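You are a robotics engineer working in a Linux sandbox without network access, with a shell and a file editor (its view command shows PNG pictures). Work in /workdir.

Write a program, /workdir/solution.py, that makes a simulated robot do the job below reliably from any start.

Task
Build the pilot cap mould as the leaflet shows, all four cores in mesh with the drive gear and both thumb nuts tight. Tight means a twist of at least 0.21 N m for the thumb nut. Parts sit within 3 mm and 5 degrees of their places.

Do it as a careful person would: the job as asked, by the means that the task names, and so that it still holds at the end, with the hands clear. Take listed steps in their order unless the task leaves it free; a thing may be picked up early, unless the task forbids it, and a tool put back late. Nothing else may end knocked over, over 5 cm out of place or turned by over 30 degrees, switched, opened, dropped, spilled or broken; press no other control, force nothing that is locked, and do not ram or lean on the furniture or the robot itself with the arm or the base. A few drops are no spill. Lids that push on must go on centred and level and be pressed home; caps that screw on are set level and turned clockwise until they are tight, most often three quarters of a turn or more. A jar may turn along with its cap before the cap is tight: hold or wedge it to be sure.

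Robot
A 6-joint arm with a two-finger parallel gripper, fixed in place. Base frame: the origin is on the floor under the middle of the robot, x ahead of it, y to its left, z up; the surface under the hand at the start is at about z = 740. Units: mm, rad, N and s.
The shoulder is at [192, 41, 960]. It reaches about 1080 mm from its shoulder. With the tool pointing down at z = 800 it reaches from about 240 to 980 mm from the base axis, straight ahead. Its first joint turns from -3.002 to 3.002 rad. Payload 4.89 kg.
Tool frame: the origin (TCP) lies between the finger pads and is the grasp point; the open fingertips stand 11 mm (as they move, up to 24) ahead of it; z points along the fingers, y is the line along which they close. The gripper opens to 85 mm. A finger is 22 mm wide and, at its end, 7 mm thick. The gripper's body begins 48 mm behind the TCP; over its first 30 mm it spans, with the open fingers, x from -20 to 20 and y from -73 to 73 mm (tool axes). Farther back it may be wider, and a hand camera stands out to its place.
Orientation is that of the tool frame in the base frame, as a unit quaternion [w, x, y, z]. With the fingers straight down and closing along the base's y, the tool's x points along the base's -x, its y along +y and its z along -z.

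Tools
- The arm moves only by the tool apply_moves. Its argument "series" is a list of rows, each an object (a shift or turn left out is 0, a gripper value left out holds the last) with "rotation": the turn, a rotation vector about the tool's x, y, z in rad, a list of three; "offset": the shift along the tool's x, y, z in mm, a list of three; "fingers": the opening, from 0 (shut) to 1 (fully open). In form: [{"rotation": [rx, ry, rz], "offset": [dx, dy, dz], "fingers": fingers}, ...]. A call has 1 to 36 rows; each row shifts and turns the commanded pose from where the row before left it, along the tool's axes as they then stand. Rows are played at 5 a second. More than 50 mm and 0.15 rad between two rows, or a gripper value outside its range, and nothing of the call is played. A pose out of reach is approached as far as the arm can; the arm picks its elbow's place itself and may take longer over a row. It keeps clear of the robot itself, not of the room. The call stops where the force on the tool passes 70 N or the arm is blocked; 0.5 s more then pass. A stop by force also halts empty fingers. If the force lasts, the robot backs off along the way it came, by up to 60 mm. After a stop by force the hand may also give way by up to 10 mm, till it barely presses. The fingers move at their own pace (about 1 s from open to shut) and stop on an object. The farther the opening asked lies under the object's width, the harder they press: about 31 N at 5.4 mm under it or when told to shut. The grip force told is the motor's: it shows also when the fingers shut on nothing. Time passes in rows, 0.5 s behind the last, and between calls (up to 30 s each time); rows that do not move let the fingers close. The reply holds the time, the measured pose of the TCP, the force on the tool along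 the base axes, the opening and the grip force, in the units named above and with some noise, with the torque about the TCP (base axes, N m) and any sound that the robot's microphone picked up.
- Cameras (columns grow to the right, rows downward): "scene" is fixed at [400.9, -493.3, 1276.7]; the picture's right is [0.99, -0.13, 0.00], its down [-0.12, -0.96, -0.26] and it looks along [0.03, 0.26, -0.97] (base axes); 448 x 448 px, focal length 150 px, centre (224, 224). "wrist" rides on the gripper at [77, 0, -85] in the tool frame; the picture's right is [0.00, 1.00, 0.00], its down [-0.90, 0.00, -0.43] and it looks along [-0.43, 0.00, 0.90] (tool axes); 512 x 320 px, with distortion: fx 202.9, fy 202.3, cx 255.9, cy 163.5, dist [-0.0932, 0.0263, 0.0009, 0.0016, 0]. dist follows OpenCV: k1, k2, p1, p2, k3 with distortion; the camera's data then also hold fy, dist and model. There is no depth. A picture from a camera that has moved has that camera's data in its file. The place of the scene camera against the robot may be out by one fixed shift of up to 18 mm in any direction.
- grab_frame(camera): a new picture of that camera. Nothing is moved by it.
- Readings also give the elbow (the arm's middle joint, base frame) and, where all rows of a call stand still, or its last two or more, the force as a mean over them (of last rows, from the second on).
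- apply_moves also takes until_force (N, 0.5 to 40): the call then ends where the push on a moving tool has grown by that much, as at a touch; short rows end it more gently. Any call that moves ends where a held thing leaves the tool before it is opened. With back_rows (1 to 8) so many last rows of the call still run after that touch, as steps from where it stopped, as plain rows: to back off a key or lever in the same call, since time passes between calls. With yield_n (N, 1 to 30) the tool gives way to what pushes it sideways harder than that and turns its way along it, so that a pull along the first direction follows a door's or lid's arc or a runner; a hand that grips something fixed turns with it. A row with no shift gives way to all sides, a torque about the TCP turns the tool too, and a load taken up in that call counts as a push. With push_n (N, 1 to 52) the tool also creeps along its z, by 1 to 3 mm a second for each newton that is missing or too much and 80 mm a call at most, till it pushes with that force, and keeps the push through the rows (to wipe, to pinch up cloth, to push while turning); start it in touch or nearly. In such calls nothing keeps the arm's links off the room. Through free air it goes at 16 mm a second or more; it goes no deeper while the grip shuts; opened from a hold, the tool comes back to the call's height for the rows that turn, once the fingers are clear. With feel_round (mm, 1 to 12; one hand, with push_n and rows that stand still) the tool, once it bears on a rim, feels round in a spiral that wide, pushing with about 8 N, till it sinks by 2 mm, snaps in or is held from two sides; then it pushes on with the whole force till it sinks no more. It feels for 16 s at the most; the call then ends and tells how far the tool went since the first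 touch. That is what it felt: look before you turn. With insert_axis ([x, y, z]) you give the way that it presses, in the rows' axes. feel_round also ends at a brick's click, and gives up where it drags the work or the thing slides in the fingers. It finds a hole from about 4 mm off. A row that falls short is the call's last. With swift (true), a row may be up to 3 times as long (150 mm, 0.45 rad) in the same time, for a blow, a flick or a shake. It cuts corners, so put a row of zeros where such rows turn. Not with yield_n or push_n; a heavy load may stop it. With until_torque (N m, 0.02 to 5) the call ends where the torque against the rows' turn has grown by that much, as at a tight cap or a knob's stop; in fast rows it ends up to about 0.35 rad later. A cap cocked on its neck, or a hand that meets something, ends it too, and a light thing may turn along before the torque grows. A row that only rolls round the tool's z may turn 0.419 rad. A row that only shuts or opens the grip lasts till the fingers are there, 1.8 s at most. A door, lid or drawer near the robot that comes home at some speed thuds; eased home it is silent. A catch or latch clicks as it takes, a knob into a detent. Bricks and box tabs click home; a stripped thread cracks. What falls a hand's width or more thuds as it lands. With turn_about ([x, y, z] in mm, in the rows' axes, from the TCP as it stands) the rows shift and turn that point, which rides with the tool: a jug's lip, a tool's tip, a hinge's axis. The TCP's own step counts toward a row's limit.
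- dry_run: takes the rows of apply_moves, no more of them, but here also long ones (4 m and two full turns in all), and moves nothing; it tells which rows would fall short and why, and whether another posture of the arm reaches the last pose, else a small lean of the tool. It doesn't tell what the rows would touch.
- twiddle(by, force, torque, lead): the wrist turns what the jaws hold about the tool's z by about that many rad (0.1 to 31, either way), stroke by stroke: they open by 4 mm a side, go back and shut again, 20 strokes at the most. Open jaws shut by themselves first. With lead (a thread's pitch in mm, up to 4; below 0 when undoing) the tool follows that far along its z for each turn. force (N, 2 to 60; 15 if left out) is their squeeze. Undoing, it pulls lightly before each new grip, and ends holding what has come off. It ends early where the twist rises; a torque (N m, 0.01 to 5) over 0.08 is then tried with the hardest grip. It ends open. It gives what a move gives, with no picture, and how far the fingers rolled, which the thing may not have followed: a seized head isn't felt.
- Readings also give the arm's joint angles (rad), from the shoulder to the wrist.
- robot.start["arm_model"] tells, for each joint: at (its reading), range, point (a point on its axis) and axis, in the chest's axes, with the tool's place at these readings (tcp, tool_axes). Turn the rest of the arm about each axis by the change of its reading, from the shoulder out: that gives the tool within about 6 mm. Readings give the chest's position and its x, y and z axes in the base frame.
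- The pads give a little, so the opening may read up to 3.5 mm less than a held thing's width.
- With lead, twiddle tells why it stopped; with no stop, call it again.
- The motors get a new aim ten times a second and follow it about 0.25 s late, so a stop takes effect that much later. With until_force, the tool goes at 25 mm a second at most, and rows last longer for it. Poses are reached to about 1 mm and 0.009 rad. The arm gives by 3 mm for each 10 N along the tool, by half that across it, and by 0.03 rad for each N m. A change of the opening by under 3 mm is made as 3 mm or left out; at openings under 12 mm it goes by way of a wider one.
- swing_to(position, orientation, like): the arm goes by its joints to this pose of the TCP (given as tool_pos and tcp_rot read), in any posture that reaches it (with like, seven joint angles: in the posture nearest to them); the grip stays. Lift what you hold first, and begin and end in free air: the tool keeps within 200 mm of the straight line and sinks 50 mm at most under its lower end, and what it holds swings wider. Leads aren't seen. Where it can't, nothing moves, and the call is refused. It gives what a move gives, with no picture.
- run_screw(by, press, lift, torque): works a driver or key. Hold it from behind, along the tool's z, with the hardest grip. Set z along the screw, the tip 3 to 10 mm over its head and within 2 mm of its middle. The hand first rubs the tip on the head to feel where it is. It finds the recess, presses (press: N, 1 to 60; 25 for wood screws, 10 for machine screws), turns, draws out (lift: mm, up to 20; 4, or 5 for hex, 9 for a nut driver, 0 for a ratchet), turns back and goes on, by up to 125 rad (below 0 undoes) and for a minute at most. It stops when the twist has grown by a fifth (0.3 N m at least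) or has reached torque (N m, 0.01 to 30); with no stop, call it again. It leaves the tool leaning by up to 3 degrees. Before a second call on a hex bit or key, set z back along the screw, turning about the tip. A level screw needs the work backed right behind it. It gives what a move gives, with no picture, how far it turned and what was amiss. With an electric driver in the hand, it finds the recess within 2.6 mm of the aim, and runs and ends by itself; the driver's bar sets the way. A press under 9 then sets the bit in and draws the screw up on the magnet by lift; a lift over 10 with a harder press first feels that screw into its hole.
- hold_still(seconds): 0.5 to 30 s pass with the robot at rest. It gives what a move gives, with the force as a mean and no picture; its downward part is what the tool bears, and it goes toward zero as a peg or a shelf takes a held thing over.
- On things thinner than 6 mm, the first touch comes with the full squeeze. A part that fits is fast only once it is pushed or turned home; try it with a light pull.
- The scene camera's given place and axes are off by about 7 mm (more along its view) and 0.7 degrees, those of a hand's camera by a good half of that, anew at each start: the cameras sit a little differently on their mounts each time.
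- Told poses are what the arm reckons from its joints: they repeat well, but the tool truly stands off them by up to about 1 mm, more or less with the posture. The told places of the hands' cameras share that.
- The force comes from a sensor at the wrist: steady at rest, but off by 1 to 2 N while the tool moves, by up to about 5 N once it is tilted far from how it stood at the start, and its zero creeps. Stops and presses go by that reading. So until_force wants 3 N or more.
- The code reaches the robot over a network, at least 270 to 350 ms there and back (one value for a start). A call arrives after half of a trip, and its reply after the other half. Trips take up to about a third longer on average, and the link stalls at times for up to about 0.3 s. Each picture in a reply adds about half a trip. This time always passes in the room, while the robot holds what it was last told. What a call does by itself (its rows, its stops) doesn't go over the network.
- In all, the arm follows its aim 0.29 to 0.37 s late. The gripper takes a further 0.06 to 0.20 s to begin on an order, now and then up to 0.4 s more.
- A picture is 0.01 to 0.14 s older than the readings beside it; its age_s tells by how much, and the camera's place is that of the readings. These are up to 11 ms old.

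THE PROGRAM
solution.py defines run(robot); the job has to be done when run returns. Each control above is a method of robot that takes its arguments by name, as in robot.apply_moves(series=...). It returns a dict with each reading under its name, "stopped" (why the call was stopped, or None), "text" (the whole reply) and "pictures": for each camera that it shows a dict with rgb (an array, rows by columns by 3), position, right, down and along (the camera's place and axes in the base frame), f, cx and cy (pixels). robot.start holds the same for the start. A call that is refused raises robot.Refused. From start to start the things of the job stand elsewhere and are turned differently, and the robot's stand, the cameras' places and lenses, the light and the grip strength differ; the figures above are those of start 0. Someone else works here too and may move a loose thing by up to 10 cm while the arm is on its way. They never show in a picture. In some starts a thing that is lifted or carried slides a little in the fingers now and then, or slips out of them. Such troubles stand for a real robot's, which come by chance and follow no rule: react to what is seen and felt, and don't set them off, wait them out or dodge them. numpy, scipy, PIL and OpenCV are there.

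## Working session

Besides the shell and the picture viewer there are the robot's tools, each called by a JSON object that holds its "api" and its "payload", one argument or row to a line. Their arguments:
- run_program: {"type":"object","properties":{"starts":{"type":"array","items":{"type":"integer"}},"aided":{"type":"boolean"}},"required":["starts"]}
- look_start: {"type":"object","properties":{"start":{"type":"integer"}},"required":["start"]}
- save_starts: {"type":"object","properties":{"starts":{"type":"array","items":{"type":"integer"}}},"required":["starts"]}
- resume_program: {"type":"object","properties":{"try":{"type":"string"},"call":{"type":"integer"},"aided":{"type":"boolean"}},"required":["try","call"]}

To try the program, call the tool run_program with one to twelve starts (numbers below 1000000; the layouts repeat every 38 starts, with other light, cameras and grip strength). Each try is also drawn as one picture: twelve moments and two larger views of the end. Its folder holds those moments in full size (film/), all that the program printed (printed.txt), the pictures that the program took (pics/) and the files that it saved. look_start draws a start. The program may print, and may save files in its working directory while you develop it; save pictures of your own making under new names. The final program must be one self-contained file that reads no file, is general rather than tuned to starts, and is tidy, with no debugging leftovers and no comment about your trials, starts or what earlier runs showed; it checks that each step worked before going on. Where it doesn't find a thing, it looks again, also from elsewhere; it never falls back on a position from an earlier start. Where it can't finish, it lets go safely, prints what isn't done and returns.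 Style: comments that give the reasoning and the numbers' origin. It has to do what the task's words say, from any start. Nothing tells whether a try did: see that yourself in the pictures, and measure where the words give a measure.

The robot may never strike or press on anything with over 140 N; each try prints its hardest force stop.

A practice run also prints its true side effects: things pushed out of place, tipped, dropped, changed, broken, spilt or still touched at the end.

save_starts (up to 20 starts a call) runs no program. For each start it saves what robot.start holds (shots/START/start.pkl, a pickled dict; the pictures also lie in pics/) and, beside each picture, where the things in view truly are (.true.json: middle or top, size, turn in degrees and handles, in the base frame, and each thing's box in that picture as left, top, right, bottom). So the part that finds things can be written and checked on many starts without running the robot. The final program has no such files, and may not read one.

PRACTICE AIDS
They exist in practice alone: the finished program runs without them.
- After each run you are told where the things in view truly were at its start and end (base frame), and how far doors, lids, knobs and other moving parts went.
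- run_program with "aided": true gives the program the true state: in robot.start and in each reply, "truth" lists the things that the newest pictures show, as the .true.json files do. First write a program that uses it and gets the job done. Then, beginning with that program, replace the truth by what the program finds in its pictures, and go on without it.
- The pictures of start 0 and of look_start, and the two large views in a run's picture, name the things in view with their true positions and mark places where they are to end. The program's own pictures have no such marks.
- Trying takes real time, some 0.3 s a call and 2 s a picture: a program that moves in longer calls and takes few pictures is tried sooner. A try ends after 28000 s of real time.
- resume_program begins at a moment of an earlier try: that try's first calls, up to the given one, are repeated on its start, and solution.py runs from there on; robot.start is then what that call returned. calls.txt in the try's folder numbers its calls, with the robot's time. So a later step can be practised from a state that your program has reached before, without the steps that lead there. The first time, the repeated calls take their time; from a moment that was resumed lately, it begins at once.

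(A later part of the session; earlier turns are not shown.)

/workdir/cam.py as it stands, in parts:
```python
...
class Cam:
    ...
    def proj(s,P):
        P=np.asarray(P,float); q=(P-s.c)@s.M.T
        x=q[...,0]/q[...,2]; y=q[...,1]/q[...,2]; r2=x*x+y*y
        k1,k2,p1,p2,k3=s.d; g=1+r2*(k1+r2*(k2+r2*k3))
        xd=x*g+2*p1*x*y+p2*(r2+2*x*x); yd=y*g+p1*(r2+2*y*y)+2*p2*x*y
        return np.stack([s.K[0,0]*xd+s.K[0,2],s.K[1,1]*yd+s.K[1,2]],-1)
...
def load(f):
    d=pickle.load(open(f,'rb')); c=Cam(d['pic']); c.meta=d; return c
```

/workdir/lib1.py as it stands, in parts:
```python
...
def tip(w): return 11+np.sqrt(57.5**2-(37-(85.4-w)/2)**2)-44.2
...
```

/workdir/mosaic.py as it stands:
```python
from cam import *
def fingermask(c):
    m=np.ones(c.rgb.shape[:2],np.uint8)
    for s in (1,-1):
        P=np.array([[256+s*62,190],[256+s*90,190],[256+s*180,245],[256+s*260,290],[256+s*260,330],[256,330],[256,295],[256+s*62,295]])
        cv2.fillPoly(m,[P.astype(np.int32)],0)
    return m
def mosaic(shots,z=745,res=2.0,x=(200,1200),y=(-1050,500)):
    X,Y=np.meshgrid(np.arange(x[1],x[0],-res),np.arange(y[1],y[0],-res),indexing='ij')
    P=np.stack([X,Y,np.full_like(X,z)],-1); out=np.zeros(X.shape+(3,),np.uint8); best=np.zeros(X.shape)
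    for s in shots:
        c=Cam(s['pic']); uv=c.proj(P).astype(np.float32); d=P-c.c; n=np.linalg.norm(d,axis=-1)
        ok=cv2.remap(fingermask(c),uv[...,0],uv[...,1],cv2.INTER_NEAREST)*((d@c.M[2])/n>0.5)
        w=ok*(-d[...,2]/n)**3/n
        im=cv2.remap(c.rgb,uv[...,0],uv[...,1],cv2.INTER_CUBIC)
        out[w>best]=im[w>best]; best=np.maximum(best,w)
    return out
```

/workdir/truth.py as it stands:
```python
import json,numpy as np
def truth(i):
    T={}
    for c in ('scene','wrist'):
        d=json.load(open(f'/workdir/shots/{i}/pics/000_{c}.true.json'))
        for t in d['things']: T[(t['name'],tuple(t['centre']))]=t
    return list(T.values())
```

```bash
cd /workdir; cut -c1-420 runs/010_start0/log.txt | sed 's/the force on the tool changed by as much as was asked.*got//'
```

```text
nut0 down 418.8 [486.5, -390.6, 768.0] -0.2 F [0.46, -0.9, 1.22] T [0.13, 0.08, 0.0] w 50.4 0.0 None []
nut0 grip 421.4 [486.5, -390.7, 768.2] -0.2 F [0.42, -0.83, 1.41] T [0.15, 0.09, 0.0] w 27.2 31.2 None []
nut0 up 424.9 [486.5, -390.1, 950.1] -0.2 F [-0.55, -0.35, 0.51] T [0.09, -0.1, -0.03] w 27.2 31.4 None []
nut0 over 431.6 [615.8, -167.9, 855.5] -0.1 F [0.37, -0.65, 0.52] T [0.06, 0.04, -0.02] w 27.2 30.3 None []
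nut0 in 433.8 [615.5, -167.9, 850.4] -0.2 F [0.6, -0.3, 1.6] T [0.0, 0.06, 0.0] w 27.2 30.8 stopped in row 4:  []
[([615.0, -168.0, 830.0], 104.0, 0, [822.0, 838.0]), ([507.0, -286.0, 748.0], 67.0, 0, [740.0, 756.0])]
twiddle 478.0 [614.2, -168.0, 847.6] -175.6 F [0.98, -0.83, 0.93] T [0.17, 0.1, -0.04] w 41.2 0.0 None ['fingers rolled: 12.497', 'strokes: 5']
[([615.0, -168.0, 828.0], 108.0, 0, [820.0, 836.0]), ([507.0, -286.0, 748.0], 67.0, 0, [740.0, 756.0])]
twiddle 531.7 [615.1, -167.7, 845.8] -172.1 F [-0.36, 0.59, 0.69] T [-0.08, -0.05, -0.02] w 41.2 0.1 None ['fingers rolled: 12.497', 'strokes: 5']
[([615.0, -168.0, 825.0], 113.0, 0, [817.0, 833.0]), ([507.0, -286.0, 748.0], 67.0, 0, [740.0, 756.0])]
twiddle 584.6 [614.4, -168.0, 843.8] -168.1 F [0.3, 0.15, 1.33] T [-0.02, 0.05, -0.04] w 41.2 0.1 None ['fingers rolled: 12.497', 'strokes: 5']
[([615.0, -168.0, 823.0], 117.0, 0, [815.0, 831.0]), ([507.0, -286.0, 748.0], 67.0, 0, [740.0, 756.0])]
twiddle 608.7 [614.4, -168.1, 843.6] 33.1 F [0.87, -0.02, 1.35] T [0.01, 0.17, -0.03] w 41.6 0.1 the twist at the wrist rose to the torque asked for ['fingers rolled: 0.489', 'strokes: 2', 'stopped: the twist at the wrist rose to the torque asked for']
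[([615.0, -168.0, 823.0], 78.0, 0, [815.0, 831.0]), ([507.0, -286.0, 748.0], 67.0, 0, [740.0, 756.0])]
nut0 open 610.9 [614.4, -168.1, 843.6] 33.1 F [0.85, -0.05, 1.37] T [0.02, 0.12, -0.03] w 38.4 0.0 None []
[('black spacer', [615.0, -168.0, 787.0], 0, -160.0, [768.0, 806.0]), ('thumb nut', [615.0, -168.0, 823.0], 0, 78.0, [815.0, 831.0])]
nut1 down 619.6 [507.2, -285.7, 767.5] -0.0 F [0.65, 0.13, 1.62] T [-0.07, 0.09, -0.02] w 50.4 0.1 None []
nut1 grip 622.0 [507.1, -285.7, 767.6] -0.0 F [0.4, 0.22, 1.98] T [-0.1, 0.07, -0.02] w 27.6 30.9 None []
nut1 up 625.6 [507.0, -285.2, 949.6] -0.0 F [0.18, 0.38, 0.08] T [-0.01, 0.09, -0.05] w 27.6 31.2 None []
nut1 over 631.0 [615.5, -332.1, 855.4] -0.0 F [0.22, 0.45, 0.27] T [-0.1, -0.05, -0.01] w 27.6 30.7 None []
nut1 in 633.3 [615.4, -331.9, 850.1] 0.0 F [0.8, 0.5, 2.3] T [-0.03, 0.17, -0.01] w 27.6 30.8 stopped in row 5:  []
[([615.0, -168.0, 823.0], 78.0, 0, [815.0, 831.0]), ([615.0, -332.0, 830.0], 68.0, 0, [822.0, 838.0])]
turn 636.5 [615.3, -332.1, 849.9] -69.1 F [0.4, 0.05, 4.17] T [-0.08, 0.09, 0.01] w 27.6 30.8 None []
[([615.0, -168.0, 823.0], 78.0, 0, [815.0, 831.0]), ([615.0, -332.0, 830.0], -1.0, 0, [822.0, 838.0])]
turn 639.7 [615.2, -332.1, 849.6] -137.7 F [0.23, -0.78, 4.4] T [0.0, 0.01, 0.01] w 27.6 30.7 None []
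[([615.0, -168.0, 823.0], 78.0, 0, [815.0, 831.0]), ([615.0, -332.0, 830.0], -70.0, 0, [822.0, 838.0])]
twiddle 705.2 [615.4, -332.0, 847.4] 162.8 F [0.75, 0.62, 0.79] T [-0.12, 0.04, -0.01] w 41.6 0.0 None ['fingers rolled: 16.755', 'strokes: 6']
[([615.0, -168.0, 823.0], 78.0, 0, [815.0, 831.0]), ([615.0, -332.0, 826.0], 52.0, 0, [818.0, 834.0])]
twiddle 770.0 [614.7, -331.7, 845.8] 163.4 F [0.17, 0.16, 1.97] T [-0.05, 0.03, -0.04] w 41.2 0.0 None ['fingers rolled: 15.708', 'strokes: 6']
[([615.0, -168.0, 823.0], 78.0, 0, [815.0, 831.0]), ([615.0, -332.0, 823.0], -121.0, 0, [815.0, 831.0])]
grip 772.7 [614.7, -331.7, 845.8] 163.4 F [0.12, 0.15, 1.97] T [-0.05, 0.0, -0.03] w 26.8 30.9 None []
turn 774.3 [614.7, -331.7, 845.8] 162.2 F [0.25, 0.68, 1.47] T [-0.09, 0.03, 0.0] w 26.8 30.9 None []
turn 775.9 [614.7, -331.7, 845.8] 161.2 F [0.14, 0.88, 1.42] T [-0.15, 0.05, -0.01] w 26.8 31.1 None []
turn 777.8 [614.7, -331.7, 845.8] 159.9 F [0.8, 0.77, 1.2] T [-0.14, 0.16, -0.01] w 26.8 30.7 None []
turn 779.4 [614.8, -331.7, 845.8] 158.9 F [0.84, 0.97, 1.04] T [-0.16, 0.14, -0.02] w 26.8 30.9 None []
turn 781.0 [614.8, -331.7, 845.8] 157.7 F [0.65, 1.43, 0.92] T [-0.2, 0.07, -0.01] w 26.8 30.8 None []
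turn 782.6 [614.8, -331.7, 845.8] 156.7 F [0.6, 0.51, 1.2] T [-0.06, 0.09, -0.02] w 26.8 30.4 None []
turn 784.2 [614.8, -331.7, 845.8] 155.3 F [0.73, 1.07, 0.62] T [-0.33, 0.16, -0.02] w 26.8 30.8 None []
turn 785.9 [614.8, -331.7, 845.8] 154.5 F [0.65, 0.97, 0.88] T [-0.16, 0.12, 0.0] w 26.8 31.1 None []
[([615.0, -168.0, 823.0], 78.0, 0, [815.0, 831.0]), ([615.0, -332.0, 823.0], -131.0, 0, [815.0, 831.0])]
nut1 open 788.2 [614.8, -331.7, 845.8] 154.5 F [0.62, 1.05, 0.88] T [-0.18, 0.13, -0.04] w 38.4 0.0 None []
[('black spacer', [615.0, -332.0, 787.0], 0, 152.0, [768.0, 806.0]), ('thumb nut', [615.0, -332.0, 823.0], 0, -131.0, [815.0, 831.0])]
```

```bash
cd /workdir
cat > st.py <<'E'
from mosaic import *
from truth import *
import sys
for i in (1, 2, 9, 13, 14, 17, 19, 21, 23, 29, 31, 37):
    S=pickle.load(open(f'runs/007_start{i}/shots.pkl','rb')); T=truth(i)
    D={}
    for s in S:
        c=Cam(s['pic']); im=c.rgb.astype(np.float32)
        up=im[:190].reshape(-1,3); g=up[(up[:,1]>1.12*up[:,0])&(up[:,1]>1.05*up[:,2])]
        tab=np.median(g,0); D.setdefault('tab',[]).append(tab)
        for t in T:
            k=t['name'].split()[-1]
            if k not in('bush','nut','spacer','core','gear','plate') or (t['tilt'] and k!='plate'): continue
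            r={'bush':11.5,'nut':9,'spacer':8.5,'core':3,'gear':17,'plate':55}[k]; z=t['foot_top_z'][1] if k not in('gear','plate') else t['centre'][2]-(1 if k=='gear' else 9)
            a=np.arange(12)*np.pi/6; P=np.c_[t['centre'][0]+r*np.cos(a),t['centre'][1]+r*np.sin(a),np.full(12,z)]
            uv=c.proj(P)
            if ((P-c.c)@c.M[2]).min()<100 or uv[:,0].min()<60 or uv[:,0].max()>450 or uv[:,1].min()<5 or uv[:,1].max()>190: continue
            D.setdefault(k,[]).append(np.median(im[uv[:,1].round().astype(int),uv[:,0].round().astype(int)],0)/tab*[90,125,100])
    tb=np.array(D['tab']); print(i,'tab',np.median(tb,0),'G range',tb[:,1].min(),tb[:,1].max(),'R/G %.2f %.2f B/G %.2f %.2f'%((tb[:,0]/tb[:,1]).min(),(tb[:,0]/tb[:,1]).max(),(tb[:,2]/tb[:,1]).min(),(tb[:,2]/tb[:,1]).max()))
    if i in(1,14,21,31):
      for k in D:
        if k!='tab':
            v=np.array(D[k]); o=np.argsort(v.sum(1)); print('    ',k,[v[o[j]].round().astype(int).tolist() for j in (0,len(o)//2,-1)])
E
python3 st.py
```

```text
1 tab [ 82.  109.5  91.5] G range 94.0 123.0 R/G 0.73 0.76 B/G 0.83 0.84
     gear [[119, 78, 31], [143, 96, 40], [165, 110, 46]]
     spacer [[36, 42, 43], [46, 51, 52], [78, 87, 82]]
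     nut [[132, 112, 41], [150, 121, 47], [236, 207, 99]]
     core [[118, 124, 123], [243, 252, 241], [269, 278, 264]]
     bush [[100, 91, 47], [129, 111, 65], [182, 148, 81]]
     plate [[45, 98, 156], [58, 116, 179], [58, 124, 183]]
2 tab [ 74.  104.   85.5] G range 94.0 112.0 R/G 0.70 0.72 B/G 0.82 0.83
9 tab [ 83.5 114.5  92.5] G range 104.0 132.0 R/G 0.71 0.73 B/G 0.80 0.82
13 tab [ 89.5 120.   99.5] G range 103.0 143.0 R/G 0.72 0.76 B/G 0.81 0.84
14 tab [68.5 92.5 76.5] G range 86.0 108.0 R/G 0.73 0.76 B/G 0.82 0.84
     bush [[68, 94, 59], [93, 124, 99], [230, 194, 110]]
     core [[75, 104, 85], [233, 236, 233], [307, 320, 308]]
     spacer [[34, 41, 39], [55, 57, 59], [80, 110, 87]]
     nut [[78, 112, 66], [152, 124, 51], [178, 150, 65]]
     gear [[96, 78, 41], [135, 95, 40], [125, 124, 79]]
17 tab [ 90.  119.5 102. ] G range 101.0 134.0 R/G 0.74 0.77 B/G 0.85 0.86
19 tab [69.  94.5 74. ] G range 83.0 112.0 R/G 0.71 0.73 B/G 0.77 0.79
21 tab [ 75.  109.5  94.5] G range 101.0 125.0 R/G 0.67 0.69 B/G 0.85 0.87
     bush [[93, 86, 53], [146, 112, 56], [226, 171, 91]]
     core [[118, 121, 118], [164, 170, 163], [285, 287, 270]]
     spacer [[33, 39, 38], [38, 47, 45], [49, 58, 56]]
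     nut [[121, 111, 49], [162, 133, 51], [234, 203, 90]]
23 tab [ 93. 123. 101.] G range 114.0 137.0 R/G 0.74 0.77 B/G 0.81 0.83
29 tab [ 81.5 108.5  90. ] G range 101.0 130.0 R/G 0.73 0.77 B/G 0.83 0.84
31 tab [69.  90.  72.5] G range 81.0 103.0 R/G 0.74 0.77 B/G 0.79 0.81
     bush [[100, 83, 50], [132, 110, 63], [200, 157, 86]]
     core [[118, 124, 123], [211, 212, 211], [305, 318, 311]]
     nut [[181, 141, 47], [235, 192, 75], [271, 235, 118]]
     spacer [[33, 37, 37], [72, 76, 78], [104, 109, 113]]
     gear [[126, 78, 29], [133, 99, 42], [137, 97, 45]]
37 tab [ 90.  124.5 101. ] G range 113.0 141.0 R/G 0.72 0.74 B/G 0.81 0.82
```

```bash
cd /workdir; python3 - <<'E'
from mosaic import *
from truth import *
import json
# mount error per start from the true boxes/finger image
P=[]
for i in (13,14,21,31):
    S=pickle.load(open(f'runs/007_start{i}/shots.pkl','rb')); s=S[7]; c=Cam(s['pic']); im=c.rgb.copy()
    for t in truth(i):
        u=c.proj(np.r_[t['centre'][:2],t['foot_top_z'][1]]); 
        if np.abs(u).max()<2000: cv2.drawMarker(im,tuple(int(round(x)) for x in u),(255,0,0),0,5)
    for y in (-42.6,42.6):
        for x in (-11,11):
            u=c.proj(s['p']+s['R']@[x,y,11]); cv2.drawMarker(im,tuple(int(round(x)) for x in u),(255,255,0),0,5)
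    P.append(im)
cv2.imwrite('v/a.png',cv2.resize(np.vstack([np.hstack(P[:2]),np.hstack(P[2:])]),None,fx=1.6,fy=1.6,interpolation=cv2.INTER_CUBIC)[...,::-1])
for i in range(40):
    s=pickle.load(open(f'shots/{i}/start.pkl','rb')); im=s['pictures']['wrist']['rgb'].astype(float)
    print(i,np.round(s['pictures']['wrist']['position']-s['tool_pos'],1),end='; ')
E
```

```text
0 [-77.2   0.9  84.1]; 1 [-75.9   0.3  84. ]; 2 [-76.2   0.7  84.1]; 3 [-76.    0.3  84.4]; 4 [-76.5  -0.7  84.2]; 5 [-76.8   0.6  84.1]; 6 [-77.7  -0.6  84.4]; 7 [-77.2   0.7  83.9]; 8 [-76.3   0.4  84. ]; 9 [-76.1  -0.4  84.1]; 10 [-77.4  -0.5  84.3]; 11 [-77.6  -0.7  84.2]; 12 [-77.   -0.5  84.3]; 13 [-77.1  -0.6  84.2]; 14 [-75.6  -1.   81.7]; 15 [-77.6   0.2  84.2]; 16 [-76.8   0.9  84.1]; 17 [-76.6  -1.   84.4]; 18 [-76.3   0.9  84. ]; 19 [-76.3   0.   84.3]; 20 [-77.4   0.3  84. ]; 21 [-78.1   0.3  84.1]; 22 [-77.4   0.4  84.4]; 23 [-77.2  -0.7  84.1]; 24 [-77.2   0.4  84.2]; 25 [-76.8  -0.6  84.3]; 26 [-76.5   0.3  84.3]; 27 [-76.1   0.3  84.1]; 28 [-76.1  -0.3  84.4]; 29 [-76.5  -0.3  84.1]; 30 [-77.1  -0.7  84.3]; 31 [-77.3   0.   84.3]; 32 [-76.5   0.5  84.4]; 33 [-77.    0.2  84.4]; 34 [-77.3   0.4  84.3]; 35 [-77.3   0.1  84.6]; 36 [-76.6   0.5  84.1]; 37 [-76.3  -0.5  84.2]; 38 [-77.6  -0.2  84.1]; 39 [-76.1  -0.3  84.2]; 
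```

View /workdir/v/a.png

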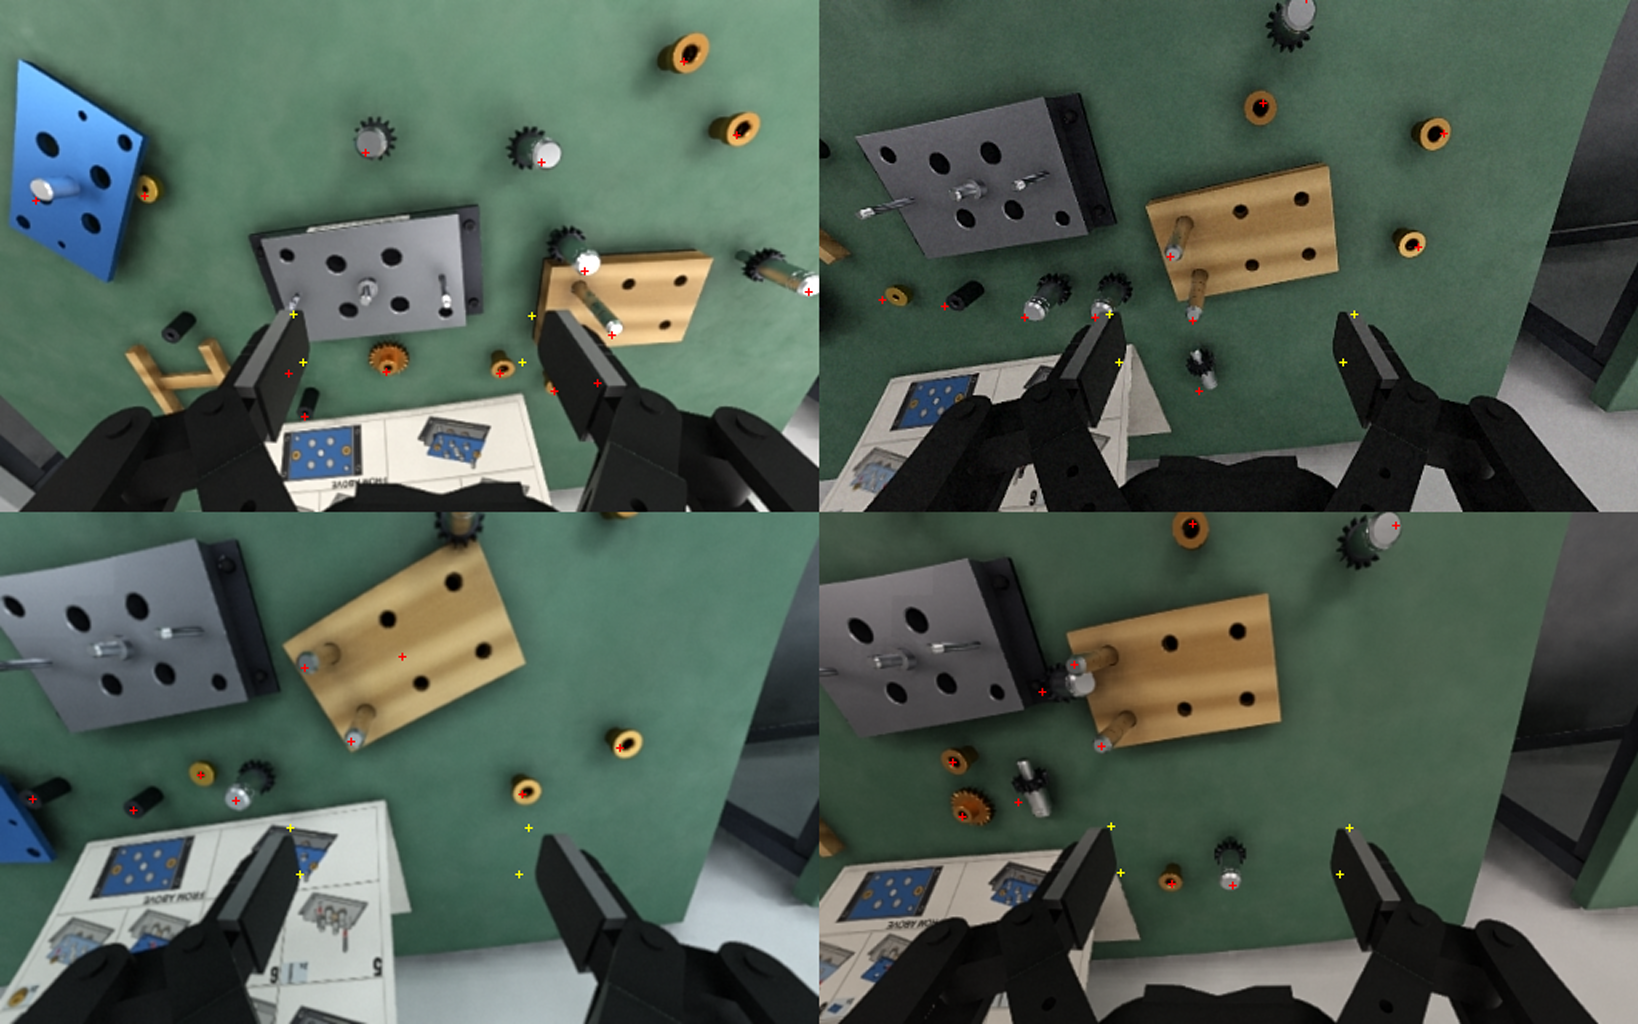

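```bash
cd /workdir && ls && cat lib1.py
```

```text
cam.py
lib0.py
lib1.py
mont.py
mosaic.py
pics
runs
shots
solution.py
src
st.py
start0
truth.py
v
import numpy as np, time, pickle, cv2
from scipy.spatial.transform import Rotation
UP=np.array([0,0,1.]); DOWN=np.diag([-1.,1.,-1.])
SHOULDER=np.array([60.,0,960])
def rot(v): return Rotation.from_rotvec(v).as_matrix()
def rotvec(R): return Rotation.from_matrix(R).as_rotvec()
def unit(v): return v/np.linalg.norm(v)
def wrap(a): return (a+np.pi)%(2*np.pi)-np.pi
def q2R(q): return Rotation.from_quat([q[1],q[2],q[3],q[0]]).as_matrix()
def heading(a): return np.array([np.cos(a),np.sin(a),0.])
def attitude(yaw,lean=(0,0)):
    return rot([lean[1],-lean[0],0])@rot([0,0,yaw])@DOWN
def yaw_lean(R):
    z=R[:,2]; s=np.hypot(z[0],z[1]); lean=z[:2]*(np.arctan2(s,-z[2])/s if s>1e-9 else 1)
    M=rot([-lean[1],lean[0],0])@R@DOWN
    return np.arctan2(M[1,0],M[0,0]),lean
def joints(p,R):
    z=R[:,2]; W=p-242*z-SHOULDER; r=np.hypot(W[0],W[1])
    if r<150: return None
    q1=np.arctan2(W[1],W[0])-np.arcsin(133.5/r); e=heading(q1); n=heading(q1+np.pi/2)
    a=unit(np.cross(z,n)); W1=W-100*a; r,h=W1@e,W1[2]
    c=(r*r+h*h-425**2-392**2)/(2*425*392)
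    if abs(c)>1: return None
    q3=np.arccos(c); q2=np.arctan2(r,h)-np.arctan2(392*np.sin(q3),425+392*c)
    return np.array([q1,q2,q3,q2+q3+np.pi/2-np.arctan2(a@e,a[2]),np.arccos(z@n),np.arctan2(np.cross(-a,R[:,0])@z,-a@R[:,0])])
def azimuth(p): return np.arctan2(p[1],p[0]-60)
class Hand:
    def __init__(s,robot):
        s.robot=robot; s.read(robot.start); s.sync(); s.shots=[]
    def read(s,r):
        s.r=r; s.p=np.array(r['tool_pos'],float); s.R=q2R(r['tcp_rot']); s.w=r['opening']; return r
    def sync(s): s.cp,s.cR=s.p.copy(),s.R.copy()
    def leg(s,p0,R0,p1,R1,step):
        def roll(p,R):
            y,l=yaw_lean(R); W=p-242*R[:,2]-SHOULDER
            q1=np.arctan2(W[1],W[0])-np.arcsin(min(1,133.5/np.hypot(W[0],W[1])))
            return q1+wrap(y-q1),l
        (y0,l0),(y1,l1)=roll(p0,R0),roll(p1,R1)
        n=int(max(1,np.ceil(np.linalg.norm(p1-p0)/step),np.ceil(np.hypot(y1-y0,np.linalg.norm(l1-l0))/0.135)))
        return [(p0+(p1-p0)*t,attitude(y0+(y1-y0)*t,l0+(l1-l0)*t)) for t in np.arange(1,n+1)/n]
    def play(s,poses,fingers=None,**kw):
        while poses:
            rows=[];p,R=s.cp,s.cR; p0=p
            for p1,R1 in poses[:36]:
                rows.append(dict(offset=(R.T@(p1-p)).tolist(),rotation=rotvec(R.T@R1).tolist())); p,R=p1,R1
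            if fingers is not None: rows[0]['fingers']=float(fingers)
            r=s.read(s.robot.apply_moves(series=rows,**kw)); poses=poses[36:]
            if r['stopped'] or np.linalg.norm(s.p-p)>8:
                d=p-p0
                s.sync(); return False
            s.cp,s.cR=p,R
        return True
    def go(s,*way,step=45,still=1,fingers=None,**kw):
        poses=[];p,R=s.cp,s.cR
        for p1,R1 in way:
            p1=np.array(p1,float); R1=R if R1 is None else R1
            poses+=s.leg(p,R,p1,R1,step); p,R=p1,R1
        return s.play(poses+[(p,R)]*still,fingers,**kw)
    def snap(s,tag=''):
        r=s.robot.grab_frame(camera='wrist')
        d=dict(pic=dict(r['pictures']['wrist']),p=s.p,R=s.R,truth=r.get('truth'),opening=s.w,tag=tag)
        s.shots.append(d); return d
    def dump(s): pickle.dump(s.shots,open('shots.pkl','wb'))
LOG=open('log.txt','w')
def log(*a): print(*a,file=LOG,flush=True)
def tip(w): return 11+np.sqrt(57.5**2-(37-(85.4-w)/2)**2)-44.2
def brief(tag,h):
    r=h.r; log(tag,r['t'],r['tool_pos'],np.round(np.degrees(yaw_lean(h.R)[0]),1),'F',r.get('mean force') or r['force'],'T',r['ft_torque'],'w',r['opening'],r['grasp_force'],r['stopped'],[l for l in r['text'].split('\n') if l.split(':')[0] not in ('t','tool_pos','tcp_rot','force','mean force','ft_torque','opening','grasp_force','joint angles','elbow','chest position','chest axes',"joints allow a turn about the tool's z of") and l!=r['stopped']])
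def settle(h):
    h.cp=h.cp+0.7*(h.p-h.cp); h.cR=h.cR@rot(0.7*rotvec(h.cR.T@h.R))
def pick(h,xy,ztip,w,yaw=0,name=''):
    R=attitude(yaw); z=ztip+tip(w)
    h.go((np.r_[h.cp[:2],max(h.cp[2],900)],None),(np.r_[xy,900],R),(np.r_[xy,z+60],R),fingers=min(1,(w+22)/85),still=2); settle(h)
    h.snap(name+'_hover')
    h.go((np.r_[xy,z],R),step=15,still=2); brief(name+' down',h)
    h.go((h.cp,None),fingers=0,still=3); brief(name+' grip',h)
    h.snap(name+'_grip')
    h.go((np.r_[xy,950],R),step=25,still=2); brief(name+' up',h)
    h.snap(name+'_up')
def over(h,xy,z,yaw=0,name=''):
    R=attitude(yaw)
    h.go((np.r_[xy,950],R),(np.r_[xy,z+20],R),step=35,still=2); settle(h)
    h.go((np.r_[xy,z],R),step=5,still=2); settle(h); brief(name+' over',h); h.snap(name+'_over')
def down(h,z,f=8,name=''):
    ok=h.go((np.r_[h.cp[:2],z],None),step=2.5,still=0,until_force=f); brief(name+' in',h); return ok
def release(h,w,name=''):
    h.go((h.cp,None),fingers=(w+10)/85,still=2); brief(name+' open',h)
    h.go((np.r_[h.cp[:2],900],None),step=20); d=h.snap(name+'_done')
    log([ (t['name'],t['centre'],t['tilt'],t['yaw'],t['foot_top_z']) for t in d['truth'] or [] if np.hypot(*(np.array(t['centre'][:2])-h.p[:2]))<12])
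```

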